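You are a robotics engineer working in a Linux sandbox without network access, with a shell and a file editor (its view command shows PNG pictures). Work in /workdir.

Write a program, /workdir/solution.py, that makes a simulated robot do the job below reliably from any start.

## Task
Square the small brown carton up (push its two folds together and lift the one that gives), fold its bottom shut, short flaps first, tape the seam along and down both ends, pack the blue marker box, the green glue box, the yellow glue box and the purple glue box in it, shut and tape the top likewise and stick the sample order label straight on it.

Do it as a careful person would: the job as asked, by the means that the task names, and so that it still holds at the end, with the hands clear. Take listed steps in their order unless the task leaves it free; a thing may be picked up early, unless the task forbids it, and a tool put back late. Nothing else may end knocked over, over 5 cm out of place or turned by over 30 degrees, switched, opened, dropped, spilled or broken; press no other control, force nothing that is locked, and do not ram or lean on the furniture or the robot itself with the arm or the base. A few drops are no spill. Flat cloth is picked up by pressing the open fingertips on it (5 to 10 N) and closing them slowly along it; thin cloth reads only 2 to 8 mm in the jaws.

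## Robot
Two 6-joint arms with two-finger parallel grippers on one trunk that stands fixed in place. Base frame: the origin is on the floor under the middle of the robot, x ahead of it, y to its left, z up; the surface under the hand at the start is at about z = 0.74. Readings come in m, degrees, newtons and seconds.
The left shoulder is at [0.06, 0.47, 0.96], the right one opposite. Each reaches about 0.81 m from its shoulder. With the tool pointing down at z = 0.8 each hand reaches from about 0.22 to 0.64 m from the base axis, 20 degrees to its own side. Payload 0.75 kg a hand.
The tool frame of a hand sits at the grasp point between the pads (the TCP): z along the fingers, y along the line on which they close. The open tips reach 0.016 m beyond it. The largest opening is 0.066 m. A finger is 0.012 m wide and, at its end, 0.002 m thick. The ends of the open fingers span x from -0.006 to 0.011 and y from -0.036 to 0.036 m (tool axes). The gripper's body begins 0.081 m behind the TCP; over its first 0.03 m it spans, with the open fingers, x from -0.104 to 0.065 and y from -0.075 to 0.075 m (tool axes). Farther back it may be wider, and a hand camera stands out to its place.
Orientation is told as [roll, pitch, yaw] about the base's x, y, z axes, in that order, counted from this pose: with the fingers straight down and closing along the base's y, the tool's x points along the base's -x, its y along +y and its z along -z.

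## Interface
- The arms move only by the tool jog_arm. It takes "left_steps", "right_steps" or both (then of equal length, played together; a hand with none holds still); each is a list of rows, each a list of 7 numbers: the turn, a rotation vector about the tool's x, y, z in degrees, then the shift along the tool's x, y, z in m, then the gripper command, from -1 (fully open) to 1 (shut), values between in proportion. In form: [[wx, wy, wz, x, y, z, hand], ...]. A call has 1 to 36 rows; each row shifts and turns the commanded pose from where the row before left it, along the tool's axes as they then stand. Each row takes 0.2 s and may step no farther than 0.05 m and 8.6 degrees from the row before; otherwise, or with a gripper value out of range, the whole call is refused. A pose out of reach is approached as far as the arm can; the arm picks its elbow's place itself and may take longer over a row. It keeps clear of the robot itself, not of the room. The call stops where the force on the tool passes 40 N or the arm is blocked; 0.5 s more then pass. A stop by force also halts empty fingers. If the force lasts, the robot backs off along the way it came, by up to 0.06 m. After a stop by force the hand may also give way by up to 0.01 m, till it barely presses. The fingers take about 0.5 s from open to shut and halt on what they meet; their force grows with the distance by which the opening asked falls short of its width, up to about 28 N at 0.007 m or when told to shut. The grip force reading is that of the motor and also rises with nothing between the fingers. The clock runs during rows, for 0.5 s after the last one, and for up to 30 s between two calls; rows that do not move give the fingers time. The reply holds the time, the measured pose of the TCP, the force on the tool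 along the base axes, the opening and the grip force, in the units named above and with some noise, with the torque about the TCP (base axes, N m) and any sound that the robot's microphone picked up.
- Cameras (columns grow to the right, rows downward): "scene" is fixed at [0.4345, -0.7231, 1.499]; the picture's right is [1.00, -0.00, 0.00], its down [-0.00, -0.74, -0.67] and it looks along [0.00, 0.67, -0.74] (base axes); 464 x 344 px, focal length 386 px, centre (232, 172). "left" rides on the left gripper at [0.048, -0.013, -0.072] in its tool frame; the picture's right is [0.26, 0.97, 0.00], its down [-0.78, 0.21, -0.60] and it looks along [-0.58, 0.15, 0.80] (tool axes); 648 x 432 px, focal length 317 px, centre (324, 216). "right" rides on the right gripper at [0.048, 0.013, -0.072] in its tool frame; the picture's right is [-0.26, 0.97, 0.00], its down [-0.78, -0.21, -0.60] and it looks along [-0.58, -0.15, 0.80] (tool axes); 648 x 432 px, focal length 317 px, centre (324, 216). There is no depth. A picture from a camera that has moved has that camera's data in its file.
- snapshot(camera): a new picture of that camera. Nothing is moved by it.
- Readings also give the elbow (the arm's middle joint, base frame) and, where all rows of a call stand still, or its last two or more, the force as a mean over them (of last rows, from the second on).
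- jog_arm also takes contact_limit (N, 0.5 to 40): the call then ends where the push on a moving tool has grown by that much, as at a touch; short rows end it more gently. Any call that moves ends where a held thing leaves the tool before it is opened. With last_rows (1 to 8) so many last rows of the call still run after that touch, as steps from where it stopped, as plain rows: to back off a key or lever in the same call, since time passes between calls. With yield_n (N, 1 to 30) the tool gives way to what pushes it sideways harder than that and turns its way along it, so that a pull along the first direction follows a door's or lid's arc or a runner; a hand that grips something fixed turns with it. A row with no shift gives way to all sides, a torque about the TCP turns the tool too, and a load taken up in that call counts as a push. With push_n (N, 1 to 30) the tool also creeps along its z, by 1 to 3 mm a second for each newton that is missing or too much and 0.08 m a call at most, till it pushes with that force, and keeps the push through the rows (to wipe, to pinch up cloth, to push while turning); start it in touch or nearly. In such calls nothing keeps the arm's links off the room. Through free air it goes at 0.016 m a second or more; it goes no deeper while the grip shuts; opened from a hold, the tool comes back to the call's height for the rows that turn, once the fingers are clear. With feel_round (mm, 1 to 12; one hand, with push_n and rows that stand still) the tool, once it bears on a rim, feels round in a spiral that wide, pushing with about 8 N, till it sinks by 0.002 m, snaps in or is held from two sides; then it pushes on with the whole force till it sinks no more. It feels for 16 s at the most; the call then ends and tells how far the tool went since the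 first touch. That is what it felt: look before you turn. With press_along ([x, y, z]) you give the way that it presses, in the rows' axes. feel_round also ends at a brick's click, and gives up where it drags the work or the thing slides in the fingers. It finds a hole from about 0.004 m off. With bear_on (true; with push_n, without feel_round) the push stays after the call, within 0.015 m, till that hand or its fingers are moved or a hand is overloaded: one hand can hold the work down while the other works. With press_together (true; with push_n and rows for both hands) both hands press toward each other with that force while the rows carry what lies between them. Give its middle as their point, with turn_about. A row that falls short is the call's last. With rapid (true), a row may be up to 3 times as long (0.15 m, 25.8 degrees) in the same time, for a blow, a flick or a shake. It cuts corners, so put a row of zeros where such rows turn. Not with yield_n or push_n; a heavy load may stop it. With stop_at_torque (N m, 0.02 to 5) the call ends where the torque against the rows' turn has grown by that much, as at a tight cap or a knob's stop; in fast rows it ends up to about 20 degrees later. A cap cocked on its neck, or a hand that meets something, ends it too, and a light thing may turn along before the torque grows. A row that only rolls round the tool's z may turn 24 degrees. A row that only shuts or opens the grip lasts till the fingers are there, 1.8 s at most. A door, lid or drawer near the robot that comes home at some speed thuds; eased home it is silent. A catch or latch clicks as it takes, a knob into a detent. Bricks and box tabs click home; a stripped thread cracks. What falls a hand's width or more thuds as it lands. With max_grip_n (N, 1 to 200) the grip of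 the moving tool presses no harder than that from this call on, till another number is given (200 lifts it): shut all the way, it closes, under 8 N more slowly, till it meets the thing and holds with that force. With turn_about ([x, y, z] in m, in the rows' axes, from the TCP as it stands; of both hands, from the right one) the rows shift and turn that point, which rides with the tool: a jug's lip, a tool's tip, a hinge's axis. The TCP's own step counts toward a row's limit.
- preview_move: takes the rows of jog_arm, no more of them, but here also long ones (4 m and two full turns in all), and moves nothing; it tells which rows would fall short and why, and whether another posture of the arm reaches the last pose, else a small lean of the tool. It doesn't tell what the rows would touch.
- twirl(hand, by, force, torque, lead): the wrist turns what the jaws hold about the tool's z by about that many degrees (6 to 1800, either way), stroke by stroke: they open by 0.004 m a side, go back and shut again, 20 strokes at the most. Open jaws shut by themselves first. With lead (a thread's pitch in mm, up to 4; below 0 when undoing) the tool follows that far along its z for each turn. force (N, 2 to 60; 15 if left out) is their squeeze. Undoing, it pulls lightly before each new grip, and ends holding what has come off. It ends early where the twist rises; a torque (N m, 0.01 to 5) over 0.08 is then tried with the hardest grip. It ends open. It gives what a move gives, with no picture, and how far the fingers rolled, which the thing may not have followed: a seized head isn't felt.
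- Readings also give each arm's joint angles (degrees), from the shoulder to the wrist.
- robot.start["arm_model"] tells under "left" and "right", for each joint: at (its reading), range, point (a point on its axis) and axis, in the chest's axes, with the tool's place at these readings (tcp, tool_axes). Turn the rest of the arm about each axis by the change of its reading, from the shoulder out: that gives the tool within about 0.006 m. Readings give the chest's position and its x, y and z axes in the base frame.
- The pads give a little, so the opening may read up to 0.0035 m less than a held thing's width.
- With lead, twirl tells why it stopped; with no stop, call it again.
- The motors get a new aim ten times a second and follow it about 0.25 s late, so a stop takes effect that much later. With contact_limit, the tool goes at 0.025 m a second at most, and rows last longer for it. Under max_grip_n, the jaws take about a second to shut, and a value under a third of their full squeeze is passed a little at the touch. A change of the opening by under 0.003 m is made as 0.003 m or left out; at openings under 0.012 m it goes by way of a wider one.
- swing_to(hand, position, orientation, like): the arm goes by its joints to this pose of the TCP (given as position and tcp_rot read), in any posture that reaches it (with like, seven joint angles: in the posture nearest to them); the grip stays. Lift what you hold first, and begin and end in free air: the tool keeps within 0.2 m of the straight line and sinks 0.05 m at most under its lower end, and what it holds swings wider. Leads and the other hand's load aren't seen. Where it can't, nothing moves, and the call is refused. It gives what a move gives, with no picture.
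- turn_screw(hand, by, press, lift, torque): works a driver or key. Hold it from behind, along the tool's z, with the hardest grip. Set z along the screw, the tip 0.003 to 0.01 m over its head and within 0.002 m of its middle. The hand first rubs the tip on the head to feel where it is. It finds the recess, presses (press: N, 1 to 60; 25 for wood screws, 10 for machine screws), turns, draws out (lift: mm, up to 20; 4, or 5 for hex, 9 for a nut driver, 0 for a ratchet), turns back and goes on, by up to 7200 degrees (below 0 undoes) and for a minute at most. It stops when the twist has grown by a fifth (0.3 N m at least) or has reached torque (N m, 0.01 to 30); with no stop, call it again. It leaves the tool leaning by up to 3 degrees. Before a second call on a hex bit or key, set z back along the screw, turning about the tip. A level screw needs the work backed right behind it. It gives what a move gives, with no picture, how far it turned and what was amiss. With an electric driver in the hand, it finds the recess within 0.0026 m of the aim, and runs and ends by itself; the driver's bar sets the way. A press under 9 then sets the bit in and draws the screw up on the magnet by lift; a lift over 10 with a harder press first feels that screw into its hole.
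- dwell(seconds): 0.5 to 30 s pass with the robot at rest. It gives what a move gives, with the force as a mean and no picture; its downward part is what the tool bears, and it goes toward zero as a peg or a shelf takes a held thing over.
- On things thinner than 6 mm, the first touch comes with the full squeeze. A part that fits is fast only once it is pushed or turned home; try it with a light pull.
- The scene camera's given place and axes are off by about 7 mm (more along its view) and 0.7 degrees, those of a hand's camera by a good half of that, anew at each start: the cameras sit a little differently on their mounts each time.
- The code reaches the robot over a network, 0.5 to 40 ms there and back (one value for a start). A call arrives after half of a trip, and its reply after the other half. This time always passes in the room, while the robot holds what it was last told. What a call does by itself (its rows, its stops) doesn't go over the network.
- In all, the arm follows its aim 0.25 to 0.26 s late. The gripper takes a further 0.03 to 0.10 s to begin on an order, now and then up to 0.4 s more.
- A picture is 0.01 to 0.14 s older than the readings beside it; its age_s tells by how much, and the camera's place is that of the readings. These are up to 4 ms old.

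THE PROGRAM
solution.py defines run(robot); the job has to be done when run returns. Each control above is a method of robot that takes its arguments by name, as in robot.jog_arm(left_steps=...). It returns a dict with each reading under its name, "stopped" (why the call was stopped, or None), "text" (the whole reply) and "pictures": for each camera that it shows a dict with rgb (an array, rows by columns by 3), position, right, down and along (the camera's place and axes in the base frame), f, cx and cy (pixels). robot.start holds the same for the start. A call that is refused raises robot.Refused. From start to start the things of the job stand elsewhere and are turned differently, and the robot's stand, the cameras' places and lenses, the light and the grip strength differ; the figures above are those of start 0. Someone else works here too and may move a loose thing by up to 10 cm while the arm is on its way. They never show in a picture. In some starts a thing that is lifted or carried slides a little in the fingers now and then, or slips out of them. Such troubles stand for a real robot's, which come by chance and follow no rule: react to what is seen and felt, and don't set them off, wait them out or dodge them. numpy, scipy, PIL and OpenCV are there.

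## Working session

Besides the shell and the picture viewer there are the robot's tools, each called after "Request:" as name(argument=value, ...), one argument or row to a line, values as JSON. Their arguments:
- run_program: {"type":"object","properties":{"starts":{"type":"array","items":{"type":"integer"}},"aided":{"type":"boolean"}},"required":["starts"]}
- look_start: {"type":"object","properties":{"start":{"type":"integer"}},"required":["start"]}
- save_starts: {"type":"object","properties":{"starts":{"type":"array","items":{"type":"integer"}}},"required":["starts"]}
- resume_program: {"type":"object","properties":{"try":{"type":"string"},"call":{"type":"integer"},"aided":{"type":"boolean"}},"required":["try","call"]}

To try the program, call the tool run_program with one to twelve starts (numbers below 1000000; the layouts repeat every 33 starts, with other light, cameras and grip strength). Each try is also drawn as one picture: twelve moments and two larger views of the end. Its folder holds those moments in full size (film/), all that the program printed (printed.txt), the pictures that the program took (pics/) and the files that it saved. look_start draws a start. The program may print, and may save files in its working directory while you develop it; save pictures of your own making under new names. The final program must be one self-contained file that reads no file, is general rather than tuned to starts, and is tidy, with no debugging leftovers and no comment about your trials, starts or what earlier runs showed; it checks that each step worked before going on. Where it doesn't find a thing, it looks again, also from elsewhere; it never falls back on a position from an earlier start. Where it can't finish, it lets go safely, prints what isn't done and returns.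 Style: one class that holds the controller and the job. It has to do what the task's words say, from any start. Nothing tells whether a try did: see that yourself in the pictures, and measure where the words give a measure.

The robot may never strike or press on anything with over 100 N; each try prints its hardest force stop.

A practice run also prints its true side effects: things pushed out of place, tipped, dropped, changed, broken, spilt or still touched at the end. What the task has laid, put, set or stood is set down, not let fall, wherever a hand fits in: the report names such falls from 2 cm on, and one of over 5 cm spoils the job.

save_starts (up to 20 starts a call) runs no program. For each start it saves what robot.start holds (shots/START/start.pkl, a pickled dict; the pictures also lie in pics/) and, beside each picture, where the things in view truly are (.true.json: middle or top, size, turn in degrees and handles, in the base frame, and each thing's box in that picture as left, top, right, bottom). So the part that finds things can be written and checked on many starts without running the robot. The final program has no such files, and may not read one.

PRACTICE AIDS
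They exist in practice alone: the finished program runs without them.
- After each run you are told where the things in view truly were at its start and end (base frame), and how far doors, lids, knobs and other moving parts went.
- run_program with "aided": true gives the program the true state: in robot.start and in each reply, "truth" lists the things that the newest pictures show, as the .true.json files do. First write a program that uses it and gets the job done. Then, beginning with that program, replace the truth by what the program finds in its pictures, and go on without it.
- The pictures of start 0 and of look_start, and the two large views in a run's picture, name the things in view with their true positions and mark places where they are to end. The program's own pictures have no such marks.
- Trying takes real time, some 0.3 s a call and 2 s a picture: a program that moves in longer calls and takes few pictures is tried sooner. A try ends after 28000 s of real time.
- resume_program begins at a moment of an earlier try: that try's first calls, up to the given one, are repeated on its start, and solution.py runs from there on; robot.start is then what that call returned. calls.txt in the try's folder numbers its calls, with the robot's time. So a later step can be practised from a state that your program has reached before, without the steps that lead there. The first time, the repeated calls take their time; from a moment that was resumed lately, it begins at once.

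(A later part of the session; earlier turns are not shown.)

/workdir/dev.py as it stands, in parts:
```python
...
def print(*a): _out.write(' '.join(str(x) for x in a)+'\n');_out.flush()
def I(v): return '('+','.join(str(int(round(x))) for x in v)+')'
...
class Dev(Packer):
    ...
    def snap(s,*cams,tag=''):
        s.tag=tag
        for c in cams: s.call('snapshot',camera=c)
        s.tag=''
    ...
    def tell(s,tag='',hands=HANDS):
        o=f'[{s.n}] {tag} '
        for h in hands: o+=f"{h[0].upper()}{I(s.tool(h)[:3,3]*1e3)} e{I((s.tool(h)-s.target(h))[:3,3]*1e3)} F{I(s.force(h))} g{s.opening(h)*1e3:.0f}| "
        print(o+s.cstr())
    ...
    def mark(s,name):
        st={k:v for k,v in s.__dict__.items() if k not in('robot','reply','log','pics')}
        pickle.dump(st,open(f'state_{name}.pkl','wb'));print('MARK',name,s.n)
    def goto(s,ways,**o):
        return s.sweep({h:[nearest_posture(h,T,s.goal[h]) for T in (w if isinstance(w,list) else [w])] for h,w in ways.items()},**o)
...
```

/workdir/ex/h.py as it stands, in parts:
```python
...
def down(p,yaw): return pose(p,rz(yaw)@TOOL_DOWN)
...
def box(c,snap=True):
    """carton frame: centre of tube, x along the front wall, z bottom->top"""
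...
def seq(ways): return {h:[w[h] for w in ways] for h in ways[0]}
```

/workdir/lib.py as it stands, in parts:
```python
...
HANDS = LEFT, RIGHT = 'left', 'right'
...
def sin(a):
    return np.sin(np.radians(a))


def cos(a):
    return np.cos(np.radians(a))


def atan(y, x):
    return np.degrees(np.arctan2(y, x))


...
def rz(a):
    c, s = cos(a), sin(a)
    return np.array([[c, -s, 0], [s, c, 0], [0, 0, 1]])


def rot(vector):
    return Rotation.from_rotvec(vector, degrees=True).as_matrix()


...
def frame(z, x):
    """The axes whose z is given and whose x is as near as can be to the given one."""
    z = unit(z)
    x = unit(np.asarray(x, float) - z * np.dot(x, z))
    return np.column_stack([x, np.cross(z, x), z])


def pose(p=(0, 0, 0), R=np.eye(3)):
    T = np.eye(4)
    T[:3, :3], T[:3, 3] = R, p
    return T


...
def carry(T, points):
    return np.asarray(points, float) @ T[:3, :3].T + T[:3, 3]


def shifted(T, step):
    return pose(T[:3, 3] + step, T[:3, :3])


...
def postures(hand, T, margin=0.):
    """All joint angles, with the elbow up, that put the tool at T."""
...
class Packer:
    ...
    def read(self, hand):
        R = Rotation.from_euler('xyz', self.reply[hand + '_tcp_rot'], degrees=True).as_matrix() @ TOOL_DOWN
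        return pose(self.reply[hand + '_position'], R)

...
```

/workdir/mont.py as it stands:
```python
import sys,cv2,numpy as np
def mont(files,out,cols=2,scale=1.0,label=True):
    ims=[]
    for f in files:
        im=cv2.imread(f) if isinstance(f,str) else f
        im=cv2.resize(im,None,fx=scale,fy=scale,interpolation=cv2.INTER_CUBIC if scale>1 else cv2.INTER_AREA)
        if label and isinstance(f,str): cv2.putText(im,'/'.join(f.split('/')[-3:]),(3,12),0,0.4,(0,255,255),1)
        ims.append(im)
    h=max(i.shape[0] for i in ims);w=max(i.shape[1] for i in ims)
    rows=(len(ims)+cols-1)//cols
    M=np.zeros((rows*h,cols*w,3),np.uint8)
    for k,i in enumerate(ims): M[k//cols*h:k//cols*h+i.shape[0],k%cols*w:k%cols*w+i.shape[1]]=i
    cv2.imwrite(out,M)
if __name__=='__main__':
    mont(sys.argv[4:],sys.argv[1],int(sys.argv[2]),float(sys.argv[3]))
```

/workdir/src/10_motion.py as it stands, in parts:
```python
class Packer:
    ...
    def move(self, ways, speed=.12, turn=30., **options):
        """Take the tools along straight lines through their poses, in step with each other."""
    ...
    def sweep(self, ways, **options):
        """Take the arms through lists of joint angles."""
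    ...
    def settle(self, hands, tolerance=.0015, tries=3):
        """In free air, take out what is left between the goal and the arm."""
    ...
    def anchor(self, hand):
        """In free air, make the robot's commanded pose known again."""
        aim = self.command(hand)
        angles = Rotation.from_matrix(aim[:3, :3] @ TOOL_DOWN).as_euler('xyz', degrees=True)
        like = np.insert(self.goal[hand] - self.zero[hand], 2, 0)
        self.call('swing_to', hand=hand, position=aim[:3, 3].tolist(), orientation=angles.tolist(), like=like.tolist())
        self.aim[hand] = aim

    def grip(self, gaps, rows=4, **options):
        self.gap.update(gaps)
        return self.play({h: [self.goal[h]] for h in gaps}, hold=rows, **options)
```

```bash
cd /workdir && ls && ls runs | tail -5
```

```text
an1.py
an2.py
an3.py
an4.py
an5.py
b.sh
ba.py
ctl0.py
dev.py
ex
kin.py
lib.py
lst.py
mk.py
mont.py
pics
runs
sh.sh
shots
solution.py
src
start0
top.py
v
vt.py
027_start26
028_start26
029_start26
030_start26
031_start26
```

```bash
cd /workdir && cat src/00_head.py src/05_math.py src/10_motion.py dev.py mk.py
```

```text
"""Square up a carton, tape its bottom, pack four boxes, tape its top and label it."""
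import cv2
import numpy as np
import scipy.sparse as sparse
from scipy.optimize import least_squares
from scipy.spatial.transform import Rotation

X, Y, Z = np.eye(3)
HANDS = LEFT, RIGHT = 'left', 'right'
SIDE = {LEFT: 1., RIGHT: -1.}
TABLE = .74

# The arms. Angles are in degrees, lengths in metres.
SHOULDER = {h: np.array([.06, .47 * SIDE[h], .96]) for h in HANDS}
JOINT_SIGN = {LEFT: np.array([-1., 1, 1, -1, 1, -1]), RIGHT: np.ones(6)}
JOINT_MIN = np.array([-175., -104, 2, -175, -105, -175])
JOINT_MAX = np.array([175., 70, 178, 175, 126, 175])
UPPER_ARM, FOREARM, HAND_LENGTH = np.array([.0595, 0, .3]), .3, .2
TOOL_DOWN = np.diag([-1., 1, -1])
FRICTION = np.array([.19, .98, .40, .16, .20, .20])
SAG = np.array([0, .27, .10, .45, .30, 0])
OPEN, TIP = .066, .016
GIVE = np.array([0, .20, .25, 1., 1., 1.])


class Trouble(Exception):
    """A step did not work."""


def sin(a):
    return np.sin(np.radians(a))


def cos(a):
    return np.cos(np.radians(a))


def atan(y, x):
    return np.degrees(np.arctan2(y, x))


def wrap(a, period=360.):
    return (a + period / 2) % period - period / 2


def norm(v):
    return np.linalg.norm(v, axis=-1)


def unit(v):
    v = np.asarray(v, float)
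    return v / norm(v)[..., None]


def rx(a):
    c, s = cos(a), sin(a)
    return np.array([[1, 0, 0], [0, c, -s], [0, s, c]])


def ry(a):
    c, s = cos(a), sin(a)
    return np.array([[c, 0, s], [0, 1, 0], [-s, 0, c]])


def rz(a):
    c, s = cos(a), sin(a)
    return np.array([[c, -s, 0], [s, c, 0], [0, 0, 1]])


def rot(vector):
    return Rotation.from_rotvec(vector, degrees=True).as_matrix()


def rotvec(R):
    return Rotation.from_matrix(R).as_rotvec(degrees=True)


def frame(z, x):
    """The axes whose z is given and whose x is as near as can be to the given one."""
    z = unit(z)
    x = unit(np.asarray(x, float) - z * np.dot(x, z))
    return np.column_stack([x, np.cross(z, x), z])


def pose(p=(0, 0, 0), R=np.eye(3)):
    T = np.eye(4)
    T[:3, :3], T[:3, 3] = R, p
    return T


def inverse(T):
    return pose(-T[:3, :3].T @ T[:3, 3], T[:3, :3].T)


def carry(T, points):
    return np.asarray(points, float) @ T[:3, :3].T + T[:3, 3]


def shifted(T, step):
    return pose(T[:3, 3] + step, T[:3, :3])


def turned(T, vector, about):
    R = rot(vector)
    return pose(about - R @ about, R) @ T


def blend(A, B, t):
    return pose(A[:3, 3] + t * (B[:3, 3] - A[:3, 3]), A[:3, :3] @ rot(t * rotvec(A[:3, :3].T @ B[:3, :3])))


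def apart(A, B):
    return norm(A[:3, 3] - B[:3, 3]), norm(rotvec(A[:3, :3].T @ B[:3, :3]))


def chain(hand, q):
    """The tool's pose, the joints' axes and a point on each of them."""
    q = q * JOINT_SIGN[hand]
    waist = rz(q[0])
    upper = waist @ ry(q[1])
    fore = upper @ ry(q[2])
    rolled = fore @ rz(q[3])
    tool = rolled @ ry(q[4]) @ rz(q[5])
    shoulder = SHOULDER[hand]
    elbow = shoulder + upper @ UPPER_ARM
    wrist = elbow + fore[:, 2] * FOREARM
    axes = np.array([Z, waist[:, 1], waist[:, 1], fore[:, 2], rolled[:, 1], tool[:, 2]]) * JOINT_SIGN[hand][:, None]
    return pose(wrist + tool[:, 2] * HAND_LENGTH, tool), axes, np.array([shoulder] * 2 + [elbow] + [wrist] * 3)


def forward(hand, q):
    return chain(hand, q)[0]


def postures(hand, T, margin=0.):
    """All joint angles, with the elbow up, that put the tool at T."""
    wrist = T[:3, 3] - T[:3, 2] * HAND_LENGTH - SHOULDER[hand]
    upper, offset = norm(UPPER_ARM), atan(UPPER_ARM[0], UPPER_ARM[2])
    c = (wrist @ wrist - upper ** 2 - FOREARM ** 2) / (2 * upper * FOREARM)
    if abs(c) > cos(2 * margin):
        return []
    bend = np.degrees(np.arccos(c))
    q1, q3 = atan(wrist[1], wrist[0]), bend + offset
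    q2 = atan(norm(wrist[:2]), wrist[2]) - atan(FOREARM * sin(bend), upper + FOREARM * c) - offset
    M = (rz(q1) @ ry(q2 + q3)).T @ T[:3, :3]
    q5 = np.degrees(np.arccos(np.clip(M[2, 2], -1, 1)))
    both = [np.array([q1, q2, q3, atan(s * M[1, 2], s * M[0, 2]), s * q5, atan(s * M[2, 1], -s * M[2, 0])])
            * JOINT_SIGN[hand] for s in (1, -1)]
    return [q for q in both if np.all(q >= JOINT_MIN + margin) and np.all(q <= JOINT_MAX - margin)]


def nearest_posture(hand, T, q, margin=0.):
    return min(postures(hand, T, margin), key=lambda p: np.abs(p - q).sum(), default=None)


class Packer:
    """The controller and the job."""

    def __init__(self, robot):
        self.robot = robot
        self.reply = robot.start
        self.zero = {h: np.zeros(6) for h in HANDS}
        self.aim = {h: self.read(h) for h in HANDS}
        self.goal = {h: self.joints(h) for h in HANDS}
        self.lead = {h: np.zeros(6) for h in HANDS}
        self.trim = {h: np.zeros(6) for h in HANDS}
        self.gap = {h: OPEN for h in HANDS}
        self.load = {h: (0., np.zeros(3)) for h in HANDS}

    # ---- Readings and motion

    def call(self, name, **arguments):
        reply = getattr(self.robot, name)(**arguments)
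        if 'left_position' in reply:
            self.reply = reply
        return reply

    def read(self, hand):
        R = Rotation.from_euler('xyz', self.reply[hand + '_tcp_rot'], degrees=True).as_matrix() @ TOOL_DOWN
        return pose(self.reply[hand + '_position'], R)

    def joints(self, hand):
        return np.delete(self.reply[hand + '_joint angles'], 2) + self.zero[hand]

    def tool(self, hand):
        """Where the tool truly is."""
        q = self.joints(hand)
        return forward(hand, q) @ inverse(forward(hand, q - self.zero[hand])) @ self.read(hand)

    def target(self, hand):
        return forward(hand, self.goal[hand])

    def force(self, hand):
        return np.array(self.reply[hand + '_ft_force'])

    def opening(self, hand):
        return self.reply[hand + '_finger_gap']

    def command(self, hand):
        """The pose to ask for so that the arm gets to its goal despite friction, sag and its zero errors."""
        T, axes, origins = chain(hand, self.goal[hand])
        mass, centre = self.load[hand]
        arms = origins[3] + .08 * T[:3, 2] - origins, carry(T, centre) - origins
        own, held = (np.sum(axes * np.cross(arm, -9.81 * Z), axis=1) for arm in arms)
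        q = self.goal[hand] - self.zero[hand] + FRICTION * self.lead[hand] + self.trim[hand]
        return forward(hand, np.clip(q - SAG * own - GIVE * mass * held, JOINT_MIN + .1, JOINT_MAX - .1))

    def play(self, paths, hold=1, **options):
        """Follow lists of joint angles, one for each row. Returns why the robot stopped, or None."""
        count = max(len(p) for p in paths.values()) + hold
        for first in range(0, count, 36):
            steps = {}
            for hand, path in paths.items():
                rows = steps[hand + '_steps'] = []
                for k in range(first, min(first + 36, count)):
                    q = path[min(k, len(path) - 1)]
                    step, self.goal[hand] = q - self.goal[hand], q
                    self.lead[hand] = np.clip(self.lead[hand] + step / .06, -1, 1)
                    self.trim[hand] = self.trim[hand] * np.exp(-np.abs(step).max() / 15)
                    aim = self.command(hand)
                    far, turn = apart(self.aim[hand], aim)
                    aim = blend(self.aim[hand], aim, 1 / max(1, far / .0495, turn / 8.5))
                    row, self.aim[hand] = inverse(self.aim[hand]) @ aim, aim
                    rows.append([*rotvec(row[:3, :3]).tolist(), *row[:3, 3].tolist(), 1 - 2 * self.gap[hand] / OPEN])
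            stopped = self.call('jog_arm', **steps, **options)['stopped']
            if stopped:
                for hand in paths:
                    self.adopt(hand)
                return stopped
        return None

    def adopt(self, hand):
        self.goal[hand], self.lead[hand], self.trim[hand] = self.joints(hand), np.zeros(6), np.zeros(6)
        self.aim[hand] = self.command(hand)

    def move(self, ways, speed=.12, turn=30., **options):
        """Take the tools along straight lines through their poses, in step with each other."""
        ways = {h: [self.target(h)] + (way if isinstance(way, list) else [way]) for h, way in ways.items()}
        paths = {h: [self.goal[h]] for h in ways}
        for leg in range(1, max(len(way) for way in ways.values())):
            ends = {h: (way[min(leg - 1, len(way) - 1)], way[min(leg, len(way) - 1)]) for h, way in ways.items()}
            seconds = max(max(far / speed, angle / turn) for far, angle in (apart(*e) for e in ends.values()))
            rows = max(1, int(np.ceil(seconds / .2 - 1e-6)))
            for hand, path in paths.items():
                for k in range(1, rows + 1):
                    q = nearest_posture(hand, blend(*ends[hand], k / rows), path[-1])
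                    if q is None or np.abs(q - path[-1]).max() > 40:
                        raise Trouble(f'the {hand} arm cannot follow its way')
                    path.append(q)
        return self.play({h: path[1:] for h, path in paths.items()}, **options)

    def sweep(self, ways, **options):
        """Take the arms through lists of joint angles."""
        paths = {}
        for hand, way in ways.items():
            paths[hand], start = [], self.goal[hand]
            for end in way:
                marks = [forward(hand, q) for q in np.linspace(start, end, 9)]
                far, angle = np.max([apart(a, b) for a, b in zip(marks, marks[1:])], axis=0) * 8
                rows = int(max(far / .04, angle / 7.5, np.abs(end - start).max() / 9)) + 1
                paths[hand] += list(np.linspace(start, end, rows + 1)[1:])
                start = end
        return self.play(paths, **options)

    def settle(self, hands, tolerance=.0015, tries=3):
        """In free air, take out what is left between the goal and the arm."""
        for _ in range(tries):
            off = [h for h in hands if apart(self.tool(h), self.target(h))[0] > tolerance]
            if not off:
                return
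            for hand in off:
                q = nearest_posture(hand, self.tool(hand), self.goal[hand])
                error = self.goal[hand] - (self.joints(hand) if q is None or abs(q[4]) < 15 else q)
                wrong = np.abs(error) > tolerance * np.array([45, 45, 60, 100, 100, 200])
                behind = np.sign(error) == np.sign(self.lead[hand])
                self.trim[hand] = self.trim[hand] + wrong * error * np.where(behind, 1, .5)
                self.lead[hand] = np.where(wrong, np.sign(error), self.lead[hand])
            self.play({h: [self.goal[h]] for h in off})

    def anchor(self, hand):
        """In free air, make the robot's commanded pose known again."""
        aim = self.command(hand)
        angles = Rotation.from_matrix(aim[:3, :3] @ TOOL_DOWN).as_euler('xyz', degrees=True)
        like = np.insert(self.goal[hand] - self.zero[hand], 2, 0)
        self.call('swing_to', hand=hand, position=aim[:3, 3].tolist(), orientation=angles.tolist(), like=like.tolist())
        self.aim[hand] = aim

    def grip(self, gaps, rows=4, **options):
        self.gap.update(gaps)
        return self.play({h: [self.goal[h]] for h in gaps}, hold=rows, **options)


import pickle
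np.set_printoptions(precision=3,suppress=True,linewidth=200)
_out=open('out.txt','w')
def print(*a): _out.write(' '.join(str(x) for x in a)+'\n');_out.flush()
def I(v): return '('+','.join(str(int(round(x))) for x in v)+')'
def tool(d,a): return frame(d*sin(a)-Z*cos(a),-d*cos(a)-Z*sin(a))
def tips(p,R): return pose(np.asarray(p)-R[:,2]*TIP,R)
class Dev(Packer):
    def __init__(s,robot,state=None):
        s.n=0;s.log=[];s.pics=[];s.T={};s.tag=''
        Packer.__init__(s,robot)
        if state: s.__dict__.update(state)
        for t in robot.start.get('truth',[]): s.T[t['name']]=t
    def call(s,name,**a):
        r=Packer.call(s,name,**a);s.n+=1
        for t in r.get('truth',[]): s.T[t['name']]=t
        rd={k:v for k,v in s.reply.items() if k not in('pictures','text')}
        s.log.append(dict(n=s.n,kind=name,aim=dict(s.aim),goal=dict(s.goal),lead=dict(s.lead),trim=dict(s.trim),r=rd))
        if name=='snapshot':
            c=a['camera'];p=r['pictures'][c]
            cv2.imwrite(f'x{s.n:04d}_{c}_{s.tag}.png',p['rgb'][:,:,::-1])
            s.pics.append(dict(n=s.n,c=c,tag=s.tag,cam={k:v for k,v in p.items() if k!='rgb'},r=rd,truth=r.get('truth'),zero=dict(s.zero),mount=dict(getattr(s,'mount',{}))))
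        if r.get('stopped'): print('STOP',s.n,r['stopped'][:200])
        extra=[l[:200] for l in r.get('text','').split('\n') if not l.startswith(('left_','right_','time','chest','truth','stopped','left joints','right joints','stops so far')) and l.strip() and name!='snapshot']
        if extra and not r.get('stopped'): print(s.n,extra)
        return r
    def snap(s,*cams,tag=''):
        s.tag=tag
        for c in cams: s.call('snapshot',camera=c)
        s.tag=''
    def cstr(s):
        o=''
        for t in sorted(s.reply.get('truth',[]),key=lambda t:t['name']):
            n=t['name']
            if n=='small brown carton': o=f"B{I(np.array(t['centre'])*1e3)} y{t['yaw']:.0f} t{t['tilt']} "+o
            elif 'now' in t and (abs(t['now'])>1.5) and 'back wall' not in n and 'right wall' not in n: o+=''.join(w[0] for w in n.split()[3:] if w!='flap').upper()+f"{t['now']:.0f} "
        return o
    def tell(s,tag='',hands=HANDS):
        o=f'[{s.n}] {tag} '
        for h in hands: o+=f"{h[0].upper()}{I(s.tool(h)[:3,3]*1e3)} e{I((s.tool(h)-s.target(h))[:3,3]*1e3)} F{I(s.force(h))} g{s.opening(h)*1e3:.0f}| "
        print(o+s.cstr())
    def part(s,n): return s.T['small brown carton '+n]
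    def mark(s,name):
        st={k:v for k,v in s.__dict__.items() if k not in('robot','reply','log','pics')}
        pickle.dump(st,open(f'state_{name}.pkl','wb'));print('MARK',name,s.n)
    def goto(s,ways,**o):
        return s.sweep({h:[nearest_posture(h,T,s.goal[h]) for T in (w if isinstance(w,list) else [w])] for h,w in ways.items()},**o)
def run(robot):
    c=Dev(robot,STATE)
    try: job(c)
    except Exception:
        import traceback;print(traceback.format_exc()[-900:])
    finally: pickle.dump((c.log,c.pics),open('log.pkl','wb'))
import sys,pickle,base64,glob
src=''.join(open(f).read() for f in sorted(glob.glob('/workdir/src/[0-8]*.py')))
if sys.argv[1]=='final':
    open('/workdir/solution.py','w').write(src+open('/workdir/src/99_run.py').read());sys.exit()
if sys.argv[1]=='lib':
    open('/workdir/lib.py','w').write(src);sys.exit()
st='STATE=None\n'
if len(sys.argv)>2:
    f=glob.glob(sys.argv[2])[0]
    st='import base64\nSTATE=pickle.loads(base64.b64decode(%r))\n'%base64.b64encode(open(f,'rb').read())
    print('resume',f,'at call',pickle.load(open(f,'rb'))['n'])
open('/workdir/solution.py','w').write(src+open('/workdir/dev.py').read()+st+open('/workdir/ex/h.py').read()+open(sys.argv[1]).read())
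```

```bash
cd /workdir && cat ex/h.py ex/a12.py ex/b2.py sh.sh
```

```text
def boot26(c):
    c.zero={LEFT:np.array([1.2,.65,-.64,-4.02,.79,.34]),RIGHT:np.array([.92,.75,-.53,-2.2,-.06,2.63])}
    for h in HANDS: c.goal[h]=c.joints(h);c.anchor(h)
def cart(c,snap=True):
    """front wall centre, axes u (along front wall), v (into carton), w (towards the top), angle"""
    if snap: c.snap('scene')
    T={t['name'][19:]:t for t in c.reply['truth'] if t['name'].startswith('small brown carton')}
    w=-unit(np.mean([T[n]['axis'] for n in('left wall','back wall') if n in T] or [c.part('left wall')['axis']],0))
    u=np.mean([s*np.array(T[n+' flap']['axis']) for n,s in(('front top',1),('front bottom',-1),('back top',-1),('back bottom',1)) if n+' flap' in T],0)
    u=unit(u-w*(u@w))
    th=T['left wall']['now'] if 'left wall' in T else T['right wall']['now'] if 'right wall' in T else 180-T['back wall']['now']
    return np.array(T['']['centre'] if '' in T else c.T['small brown carton']['centre']),u,np.cross(u,w),w,th
def corner(p,R): return pose(np.asarray(p)-R[:,2]*TIP+R[:,0]*.006,R)
def cornerof(T): return carry(T,[-.006,0,TIP])
def vee(C,e,m,r,th,depth,gap=OPEN,flip=1):
    """corner C, top wall direction e, its outward normal m"""
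    d=sin(r)*e-cos(r)*m;n=-cos(r)*e-sin(r)*m
    a=min(gap/cos(r),gap*(cos(r)+sin(r)/np.tan(np.radians(th))))
    B=C+a*e+gap*n;B=B-d*max(0,(B-C)@d-depth)
    return tips(B-n*gap/2,frame(d,flip*np.cross(n,d)))
def diamond(mid,u,up,th,rl,rr,depth,over):
    L,W=.245,.175
    D=np.sqrt(L*L+W*W+2*L*W*cos(th))-over;al=atan(L*sin(th),W+L*cos(th));be=th-al
    return {LEFT:vee(mid-u*D/2,u*cos(al)+up*sin(al),-u*sin(al)+up*cos(al),rl,th,depth,flip=FL),RIGHT:vee(mid+u*D/2,-u*cos(be)+up*sin(be),u*sin(be)+up*cos(be),rr,th,depth,flip=FR)}
FL,FR=1,-1
def down(p,yaw): return pose(p,rz(yaw)@TOOL_DOWN)
def movebox(c,name,to,yaw2):
    t=c.T[name];p=np.array(t['centre']);y=wrap(t['yaw'],180);p[2]=.74+.022
    c.goto({LEFT:down(p+.1*Z,y)});c.settle([LEFT]);c.move({LEFT:down(p,y)},speed=.1);c.grip({LEFT:0},rows=6,max_grip_n=10);c.tell('grip',[LEFT])
    q=np.array([*to,p[2]+.001]);c.move({LEFT:[down(p+.08*Z,y),down(q+.08*Z,yaw2),down(q,yaw2)]},speed=.15,turn=40);c.grip({LEFT:OPEN});c.move({LEFT:down(q+.1*Z,yaw2)},speed=.2)
def hook(p,u,tilt,along,gap=OPEN):
    """lower pad touches p, `along` from its tip; tool points along -u and down"""
    d=-u*sin(tilt)-Z*cos(tilt);n=-u*cos(tilt)+Z*sin(tilt)
    return tips(p+d*along+n*gap/2,frame(d,np.cross(n,d)))
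HL,HW=.1233,.0883
def box(c,snap=True):
    """carton frame: centre of tube, x along the front wall, z bottom->top"""
    o,u,v,w,th=cart(c,snap)
    T={t['name'][19:]:t for t in c.reply['truth'] if t['name'].startswith('small brown carton')}
    W={n:np.array(T[n+' wall']['centre']) for n in('left','right','back') if n+' wall' in T}
    v=np.cross(w,u)*-1
    if 'back' in W and '' in T: p=(W['back']+o)/2
    elif 'left' in W and 'right' in W: p=(W['left']+W['right'])/2
    else:
        e=u*cos(th)+v*sin(th)
        p=o+.0868*e if '' in T else W['back']-.0868*e if 'back' in W else W['left']+.1215*u if 'left' in W else W['right']-.1215*u
    return pose(p,frame(w,u)),th
def clamp(C,off,e,over,g=35):
    """both hands on the end walls; off, e in carton axes"""
    out={}
    for h,s in((LEFT,-1),(RIGHT,1)):
        s=s*np.sign(-C[1,0]);e_=unit(e)
        R=frame(-s*X*cos(g)-e_*sin(g),-e_*cos(g)+s*X*sin(g))
        out[h]=C@corner(s*(HL-over)*X+np.array(off),R)
    return out
def seq(ways): return {h:[w[h] for w in ways] for h in ways[0]}
def job(c):
    boot26(c);c.snap('scene');movebox(c,'yellow glue box',(.40,.44),-60)
    o,u,v,w,th=cart(c);o[2]=.74
    zr=.0065;TR=18
    RL=tool(u,17);RR=tool(-u,TR)
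    def flat(dl,d,z,zl=.004): return {LEFT:corner(o-(.121+dl)*u+zl*Z,RL),RIGHT:corner(o+(.291+d)*u+z*Z,RR)}
    c.goto(flat(.012,.012,.08,.08));c.move(flat(.012,.012,zr+.008,.012),speed=.08);c.move(flat(.012,.012,zr),speed=.03);c.move(flat(.004,.004,zr),speed=.03);c.tell('near');c.settle(HANDS,.0007);c.tell(f'down {zr}')
    c.move(flat(-.004,.0,zr),speed=.03);c.move(flat(-.004,-.012,zr),speed=.03);c.tell('push')
    F=o-.121*u+.0035*Z
    def D(): return norm(cornerof(c.tool(LEFT))-cornerof(c.tool(RIGHT)))
    for el,over,t in ((4,.016,22),(9,.022,30),(12,.027,35),(14,.034,35),(16,.042,35)):
        RR=tool(-u,t)
        c.move({RIGHT:corner(F+(.412-over)*(u*cos(el)+Z*sin(el)),RR)},speed=.04);c.tell(f'el {el} over {over} D {D()*1e3:.0f}')
        if D()<.395: break
    if cart(c)[4]<10: return
    H=o+.12*u+.0035*Z
    def arc(th,press,t=30): return corner(H+(.168-press)*(u*cos(th)+Z*sin(th)),tool(-u,t))
    c.move({RIGHT:[arc(t,.008) for t in(45,55,65,75,82)],LEFT:[corner(o-.121*u+(.001+.012*sin(tl))*Z,tool(u,tl)) for tl in(25,35,42,45,45)]},speed=.05);c.snap('scene',RIGHT);c.tell('open')
    c.move({LEFT:[shifted(c.target(LEFT),-.12*u+.08*Z),shifted(c.target(LEFT),-.16*u+.2*Z)]},speed=.15);c.snap('scene');c.tell('left off');c.mark('hooked')
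    def top(th,z): return tips(H+.17*(u*cos(th)+Z*sin(th))+(.0035+z)*Z-.18*u,tool(u,15))
    c.move({RIGHT:[arc(t,.007,25) for t in(90,100,110,118)],LEFT:top(118,.08)},speed=.1);c.snap('scene');c.tell('over')
    c.move({LEFT:top(118,.0)},speed=.08);c.tell('touch')
    c.move({LEFT:top(130,-.002)},speed=.05);c.snap('scene');c.tell('130')
    c.move({RIGHT:shifted(c.target(RIGHT),.2*u+.08*Z),LEFT:[top(t,0) for t in(140,150,160,170,177)]},speed=.08);c.snap('scene');c.tell('flat');c.mark('flat')
    c.move({LEFT:[top(t,0) for t in(170,160,150,140,130,120,110,100)]+[top(100,.06)]},speed=.08);c.snap('scene');c.tell('free')
    c.call('dwell',seconds=10);c.snap('scene');c.tell('later');c.mark('square')
def job(c):
    c.anchor(LEFT);c.anchor(RIGHT)
    first=1
    for g_,over in ((0,.008),(12,.008),(22,.010),(35,.014)):
        C,th=box(c)
        up=C[:3,:3].T@Z;near=C[:3,:3].T@-X;up[0]=near[0]=0
        e=unit(up)*cos(60)+unit(near)*sin(60);off=unit(up)*.02
        g=lambda C,o:clamp(C,off,e,o,g_)
        if first: c.goto(g(shifted(C,.1*Z),-.05));first=0
        c.move(g(C,-.02),speed=.15);c.settle(HANDS)
        c.move(g(C,over),speed=.04);c.tell(f'squeeze {g_}')
        M=shifted(C,.03*Z);c.move(g(M,over),speed=.04);s=''
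        for o in np.arange(over,-.006,-.002):
            c.move(g(M,o),speed=.02,hold=3);B,th=box(c)
            ey=((c.tool(LEFT)-c.target(LEFT))-(c.tool(RIGHT)-c.target(RIGHT)))[1,3]
            s+=f' {o*1e3:.0f}:e{ey*1e3:.0f},z{(B[2,3]-C[2,3])*1e3:.0f},{th:.0f}'
            if B[2,3]-C[2,3]<.003: break
        print(s)
        c.move(g(C,o),speed=.04);c.move(g(C,-.02),speed=.05)
#!/bin/bash
# sh.sh [cols scale pattern] : print + montage of latest run
D=$(ls -d /workdir/runs/* | sort -V | tail -1); echo $D; cat $D/out.txt
cd /workdir; python3 mont.py v/a.png ${1:-4} ${2:-0.75} $(find $D -name "x*${3}*.png" | sort)
```

```bash
cd /workdir && cat >> ex/h.py <<'EOF'
def pinch(C,g,end=-1,off=0.,back=0.,inset=.012):
    """both hands on the short flaps at the given end; g: tool leans from the tube axis towards the carton's +y"""
    out={}
    for h,s in((LEFT,-1),(RIGHT,1)):
        s=s*np.sign(-C[1,0]);sy=pinch.sy
        d=-end*Z*cos(g)+sy*Y*sin(g);x=sy*Y*cos(g)+end*Z*sin(g)
        out[h]=C@pose(s*.1215*X+end*(.129-inset)*Z+sy*off*Y-back*d,frame(d,x))
    return out
pinch.sy=1
EOF
cat > ex/c1.py <<'EOF'
def job(c):
    c.anchor(LEFT);c.anchor(RIGHT)
    C,th=box(c);print(C,th)
    G=30
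    c.gap={h:.04 for h in HANDS}
    P=pinch(C,G,back=.07)
    c.goto({h:[shifted(P[h],.16*Z),P[h]] for h in HANDS});c.settle(HANDS);c.tell('pre');c.snap('scene',LEFT,RIGHT)
    print([I(c.goal[h]) for h in HANDS])
    c.move(pinch(C,G),speed=.06);c.settle(HANDS);c.tell('in');c.grip({h:0 for h in HANDS},rows=5,max_grip_n=200);c.tell('grip');c.snap('scene')
    A=carry(C,[0,0,-.117]);u=C[:3,0];yaw=atan(u[1],u[0])+90
    B=np.array([.385,0,0])
    def at(a,clear):
        t=a/90;p=A*(1-t)+B*t;p[2]=.74+.254*sin(a)+.0883*cos(a)+clear
        R=rz(-yaw*t)@rot(-u*a)@C[:3,:3]
        return pose(p+R[:,2]*.117,R)
    for aa in((0,15,30),(45,60),(75,90)):
        c.move(seq([pinch(at(a,.02),G) for a in aa]),speed=.1);c.snap('scene');c.tell(f'roll {aa}')
    c.move(pinch(at(90,.0),G),speed=.04);c.snap('scene');c.tell('down')
    print([I(c.goal[h]) for h in HANDS])
    c.grip({h:.03 for h in HANDS});c.move(pinch(at(90,0),G,back=.05),speed=.1);c.snap('scene');c.tell('free')
    c.goto({LEFT:down((.36,.25,1.05),0),RIGHT:down((.36,-.25,1.05),0)});c.snap('scene',LEFT,RIGHT);c.tell('end');c.mark('up')
EOF
python3 mk.py ex/c1.py 'runs/026*/state_square.pkl'
```

```text
resume runs/026_start26/state_square.pkl at call 40
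```

Request:
resume_program(
  try="runs/026_start26",
  call=40,
  aided=true,
)

```text
start 26: the program ran to its end; ended at 88 s after 15 calls; force stops 0; side effects: sample carton left bottom is still touched; sample carton right bottom is still touched; picture: runs/032_start26/film.png
truly, at the start (base frame, m): small brown carton middle [0.478, -0.049, 0.742], turned -84.0 degrees; blue marker box middle [0.68, 0.209, 0.76], turned -24.0 degrees; small brown carton inside top [0.433, -0.054, 0.828], turned -84.0 degrees; green glue box middle [0.718, 0.331, 0.761], turned 36.0 degrees; yellow glue box middle [0.544, 0.165, 0.754], turned -94.0 degrees; purple glue box middle [0.562, 0.355, 0.754], turned -4.0 degrees; sample order label middle [0.636, -0.388, 0.815], turned -79.0 degrees; small brown carton left bottom flap middle [0.385, -0.024, 0.749], turned to 0.0 degrees (shut 90.0, open 0.0); small brown carton front bottom flap middle [0.385, -0.059, 0.742], turned to 0.0 degrees (shut 90.0, open 0.0); small brown carton back bottom flap middle [0.402, -0.228, 0.752], turned to 0.0 degrees (shut 90.0, open 0.0); small brown carton left wall middle [0.474, -0.015, 0.749], turned to 2.0 degrees (shut 90.0, open 0.0); small brown carton back wall middle [0.496, -0.218, 0.752], turned to 178.0 degrees (shut 90.0, open 0.0); small brown carton left top flap middle [0.564, -0.005, 0.749], turned to 0.0 degrees (shut 90.0, open 0.0); small brown carton front top flap middle [0.571, -0.04, 0.742], turned to 0.0 degrees (shut 90.0, open 0.0); small brown carton back top flap middle [0.589, -0.209, 0.752], turned to 0.0 degrees (shut 90.0, open 0.0)
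truly, at the end (base frame, m): small brown carton middle [0.441, -0.086, 0.825], turned -85.0 degrees; blue marker box middle [0.68, 0.209, 0.76], turned -24.0 degrees; small brown carton inside top [0.446, -0.084, 0.923], turned -85.0 degrees; green glue box middle [0.718, 0.331, 0.761], turned 36.0 degrees; yellow glue box middle [0.399, 0.435, 0.754], turned 119.0 degrees; purple glue box middle [0.562, 0.355, 0.754], turned -4.0 degrees; sample order label middle [0.636, -0.388, 0.815], turned -79.0 degrees; small brown carton left bottom flap middle [0.396, 0.032, 0.943], turned to 0.3 degrees (shut 90.0, open 0.0); small brown carton right bottom flap middle [0.418, -0.21, 0.948], turned to 0.1 degrees (shut 90.0, open 0.0); small brown carton left wall middle [0.474, 0.039, 0.898], turned to 88.5 degrees (shut 90.0, open 0.0); small brown carton right wall middle [0.496, -0.204, 0.903], turned to 88.5 degrees (shut 90.0, open 0.0); small brown carton back bottom flap middle [0.447, -0.086, 1.023], turned to 0.2 degrees (shut 90.0, open 0.0); small brown carton front bottom flap middle [0.361, -0.092, 0.873], turned to 0.5 degrees (shut 90.0, open 0.0); small brown carton back wall middle [0.528, -0.079, 0.976], turned to 91.5 degrees (shut 90.0, open 0.0); small brown carton left top flap middle [0.551, 0.045, 0.853], turned to 0.0 degrees (shut 90.0, open 0.0); small brown carton right top flap middle [0.573, -0.197, 0.858], turned to 0.0 degrees (shut 90.0, open 0.0)
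truly, parts that move: small brown carton left bottom flap turns from 90 (shut) to 0 (open) degrees: 0 at the start, 0 to 0.9 on the way, 0.3 at the end; small brown carton front bottom flap turns from 90 (shut) to 0 (open) degrees: 0 at the start, 0 to 0.5 on the way, 0.5 at the end; small brown carton back bottom flap turns from 90 (shut) to 0 (open) degrees: 0 at the start, 0 to 0.2 on the way, 0.2 at the end; small brown carton left wall turns from 90 (shut) to 0 (open) degrees: 2 at the start, 2 to 89.4 on the way, 88.5 at the end; small brown carton back wall turns from 90 (shut) to 0 (open) degrees: 178 at the start, 90.6 to 178 on the way, 91.5 at the end; small brown carton left top flap turns from 90 (shut) to 0 (open) degrees: 0 at the start, 0 to 0 on the way, 0 at the end; small brown carton front top flap turns from 90 (shut) to 0 (open) degrees: 0 at the start, 0 to 0.1 on the way, 0.1 at the end; small brown carton back top flap turns from 90 (shut) to 0 (open) degrees: 0 at the start, 0 to 0.2 on the way, 0.2 at the end
```

```bash
cd /workdir && ./sh.sh 4 0.75
```

```text
/workdir/runs/032_start26
[[ 0.13   0.     0.991  0.5  ]
 [-0.991 -0.     0.13  -0.118]
 [ 0.    -1.    -0.     0.829]
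 [ 0.     0.     0.     1.   ]] 86.8
[47] pre L(308,-20,863) e(-1,1,0) F(-1,0,2) g39| R(340,-262,864) e(0,0,1) F(3,2,-4) g40| LW87 
['(81,48,73,-64,74,117)', '(60,10,150,65,-49,-21)']
[51] in L(369,-13,829) e(0,0,1) F(-3,6,2) g39| R(401,-255,827) e(0,-1,-1) F(-2,-1,3) g40| B(500,-114,742) y-83 t0 LW87 
[52] grip L(371,-13,829) e(2,0,1) F(-2,6,2) g2| R(401,-255,827) e(1,-1,-1) F(-3,-2,2) g2| B(503,-120,742) y-82 t0 LW89 
[55] roll (0, 15, 30) L(374,33,958) e(0,1,-6) F(1,0,-4) g2| R(395,-212,962) e(0,-1,-2) F(-3,-4,-1) g2| B(441,-86,825) y-85 t30 LW88 
Traceback (most recent call last):
  File "solution.py", line 342, in run
    try: job(c)
         ~~~^^^
  File "solution.py", line 429, in job
    c.move(seq([pinch(at(a,.02),G) for a in aa]),speed=.1);c.snap('scene');c.tell(f'roll {aa}')
    ~~~~~~^^^^^^^^^^^^^^^^^^^^^^^^^^^^^^^^^^^^^^^^^^^^^^^^
  File "solution.py", line 248, in move
    raise Trouble(f'the {hand} arm cannot follow its way')
<run_path>.Trouble: the right arm cannot follow its way
```

```bash
cd /workdir && python3 mk.py lib && cat > /tmp/t.py <<'EOF'
import sys;sys.path.insert(0,'/workdir')
from lib import *
exec(open('/workdir/ex/h.py').read())
np.set_printoptions(precision=0,suppress=True,linewidth=200)
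C=pose([.5,-.118,.829],frame([.991,.13,0],[.13,-.991,0]))
A=carry(C,[0,0,-.117]);u=C[:3,0];yaw=atan(u[1],u[0])+90
B=np.array([.385,0,0]);G=30
def at(a,clear):
    t=a/90;p=A*(1-t)+B*t;p[2]=.74+.254*sin(a)+.0883*cos(a)+clear
    R=rz(-yaw*t)@rot(-u*a)@C[:3,:3]
    return pose(p+R[:,2]*.117,R)
for a in range(0,91,10):
    P=pinch(at(a,.02),G)
    print(a,[postures(h,P[h]) for h in HANDS])
EOF
python3 /tmp/t.py
```

```text
0 [[array([ 75.,  50.,  72., -67.,  69., 115.]), array([ 75.,  50.,  72., 113., -69., -65.])], [array([  49.,   18.,  141., -126.,   45.,  160.]), array([ 49.,  18., 141.,  54., -45., -20.])]]
10 [[array([ 72.,  40.,  75., -56.,  66., 104.]), array([ 72.,  40.,  75., 124., -66., -76.])], [array([ 49.,   6., 134., -93.,  31., 124.]), array([ 49.,   6., 134.,  87., -31., -56.])]]
20 [[array([ 68.,  34.,  75., -43.,  66.,  90.]), array([ 68.,  34.,  75., 137., -66., -90.])], [array([ 48.,   2., 124., -51.,  34.,  81.]), array([ 48.,   2., 124., 129., -34., -99.])]]
30 [[array([ 64.,  30.,  71., -30.,  71.,  77.]), array([  64.,   30.,   71.,  150.,  -71., -103.])], [array([ 47.,   2., 112., -27.,  46.,  58.]), array([  47.,    2.,  112.,  153.,  -46., -122.])]]
40 [[array([ 60.,  28.,  65., -18.,  78.,  67.]), array([  60.,   28.,   65.,  162.,  -78., -113.])], [array([ 46.,   5.,  99., -15.,  61.,  47.]), array([  46.,    5.,   99.,  165.,  -61., -133.])]]
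50 [[array([55., 29., 58., -9., 88., 59.]), array([  55.,   29.,   58.,  171.,  -88., -121.])], [array([44., 11., 86., -7., 76., 42.]), array([  44.,   11.,   86.,  173.,  -76., -138.])]]
60 [[array([51., 32., 50., -0., 98., 53.])], [array([43., 18., 73., -0., 89., 40.])]]
70 [[array([ 47.,  36.,  43.,   8., 108.,  50.])], [array([ 41.,  26.,  60.,   7., 102.,  41.]), array([  41.,   26.,   60., -173., -102., -139.])]]
80 [[array([ 43.,  41.,  37.,  15., 116.,  49.])], [array([ 40.,  35.,  47.,  14., 113.,  43.])]]
90 [[array([ 39.,  45.,  33.,  22., 123.,  48.])], [array([ 39.,  45.,  33.,  22., 123.,  48.])]]
```

```bash
cd /workdir && python3 - <<'EOF'
s=open('dev.py').read()
s=s.replace("""def run(robot):""","""    def gop(s,ways,sg=1,**o):
        return s.sweep({h:[[q for q in postures(h,T) if q[4]*sg>0][0] for T in (w if isinstance(w,list) else [w])] for h,w in ways.items()},**o)
def run(robot):""")
open('dev.py','w').write(s)
s=open('ex/c1.py').read()
s=s.replace("c.goto({h:[shifted(P[h],.16*Z),P[h]] for h in HANDS})","c.gop({h:[shifted(P[h],.25*Z),shifted(P[h],.16*Z),shifted(P[h],.08*Z),P[h]] for h in HANDS})").replace("G=30","G=27")
open('ex/c1.py','w').write(s)
EOF
python3 mk.py ex/c1.py 'runs/026*/state_square.pkl'
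```

```text
resume runs/026_start26/state_square.pkl at call 40
```

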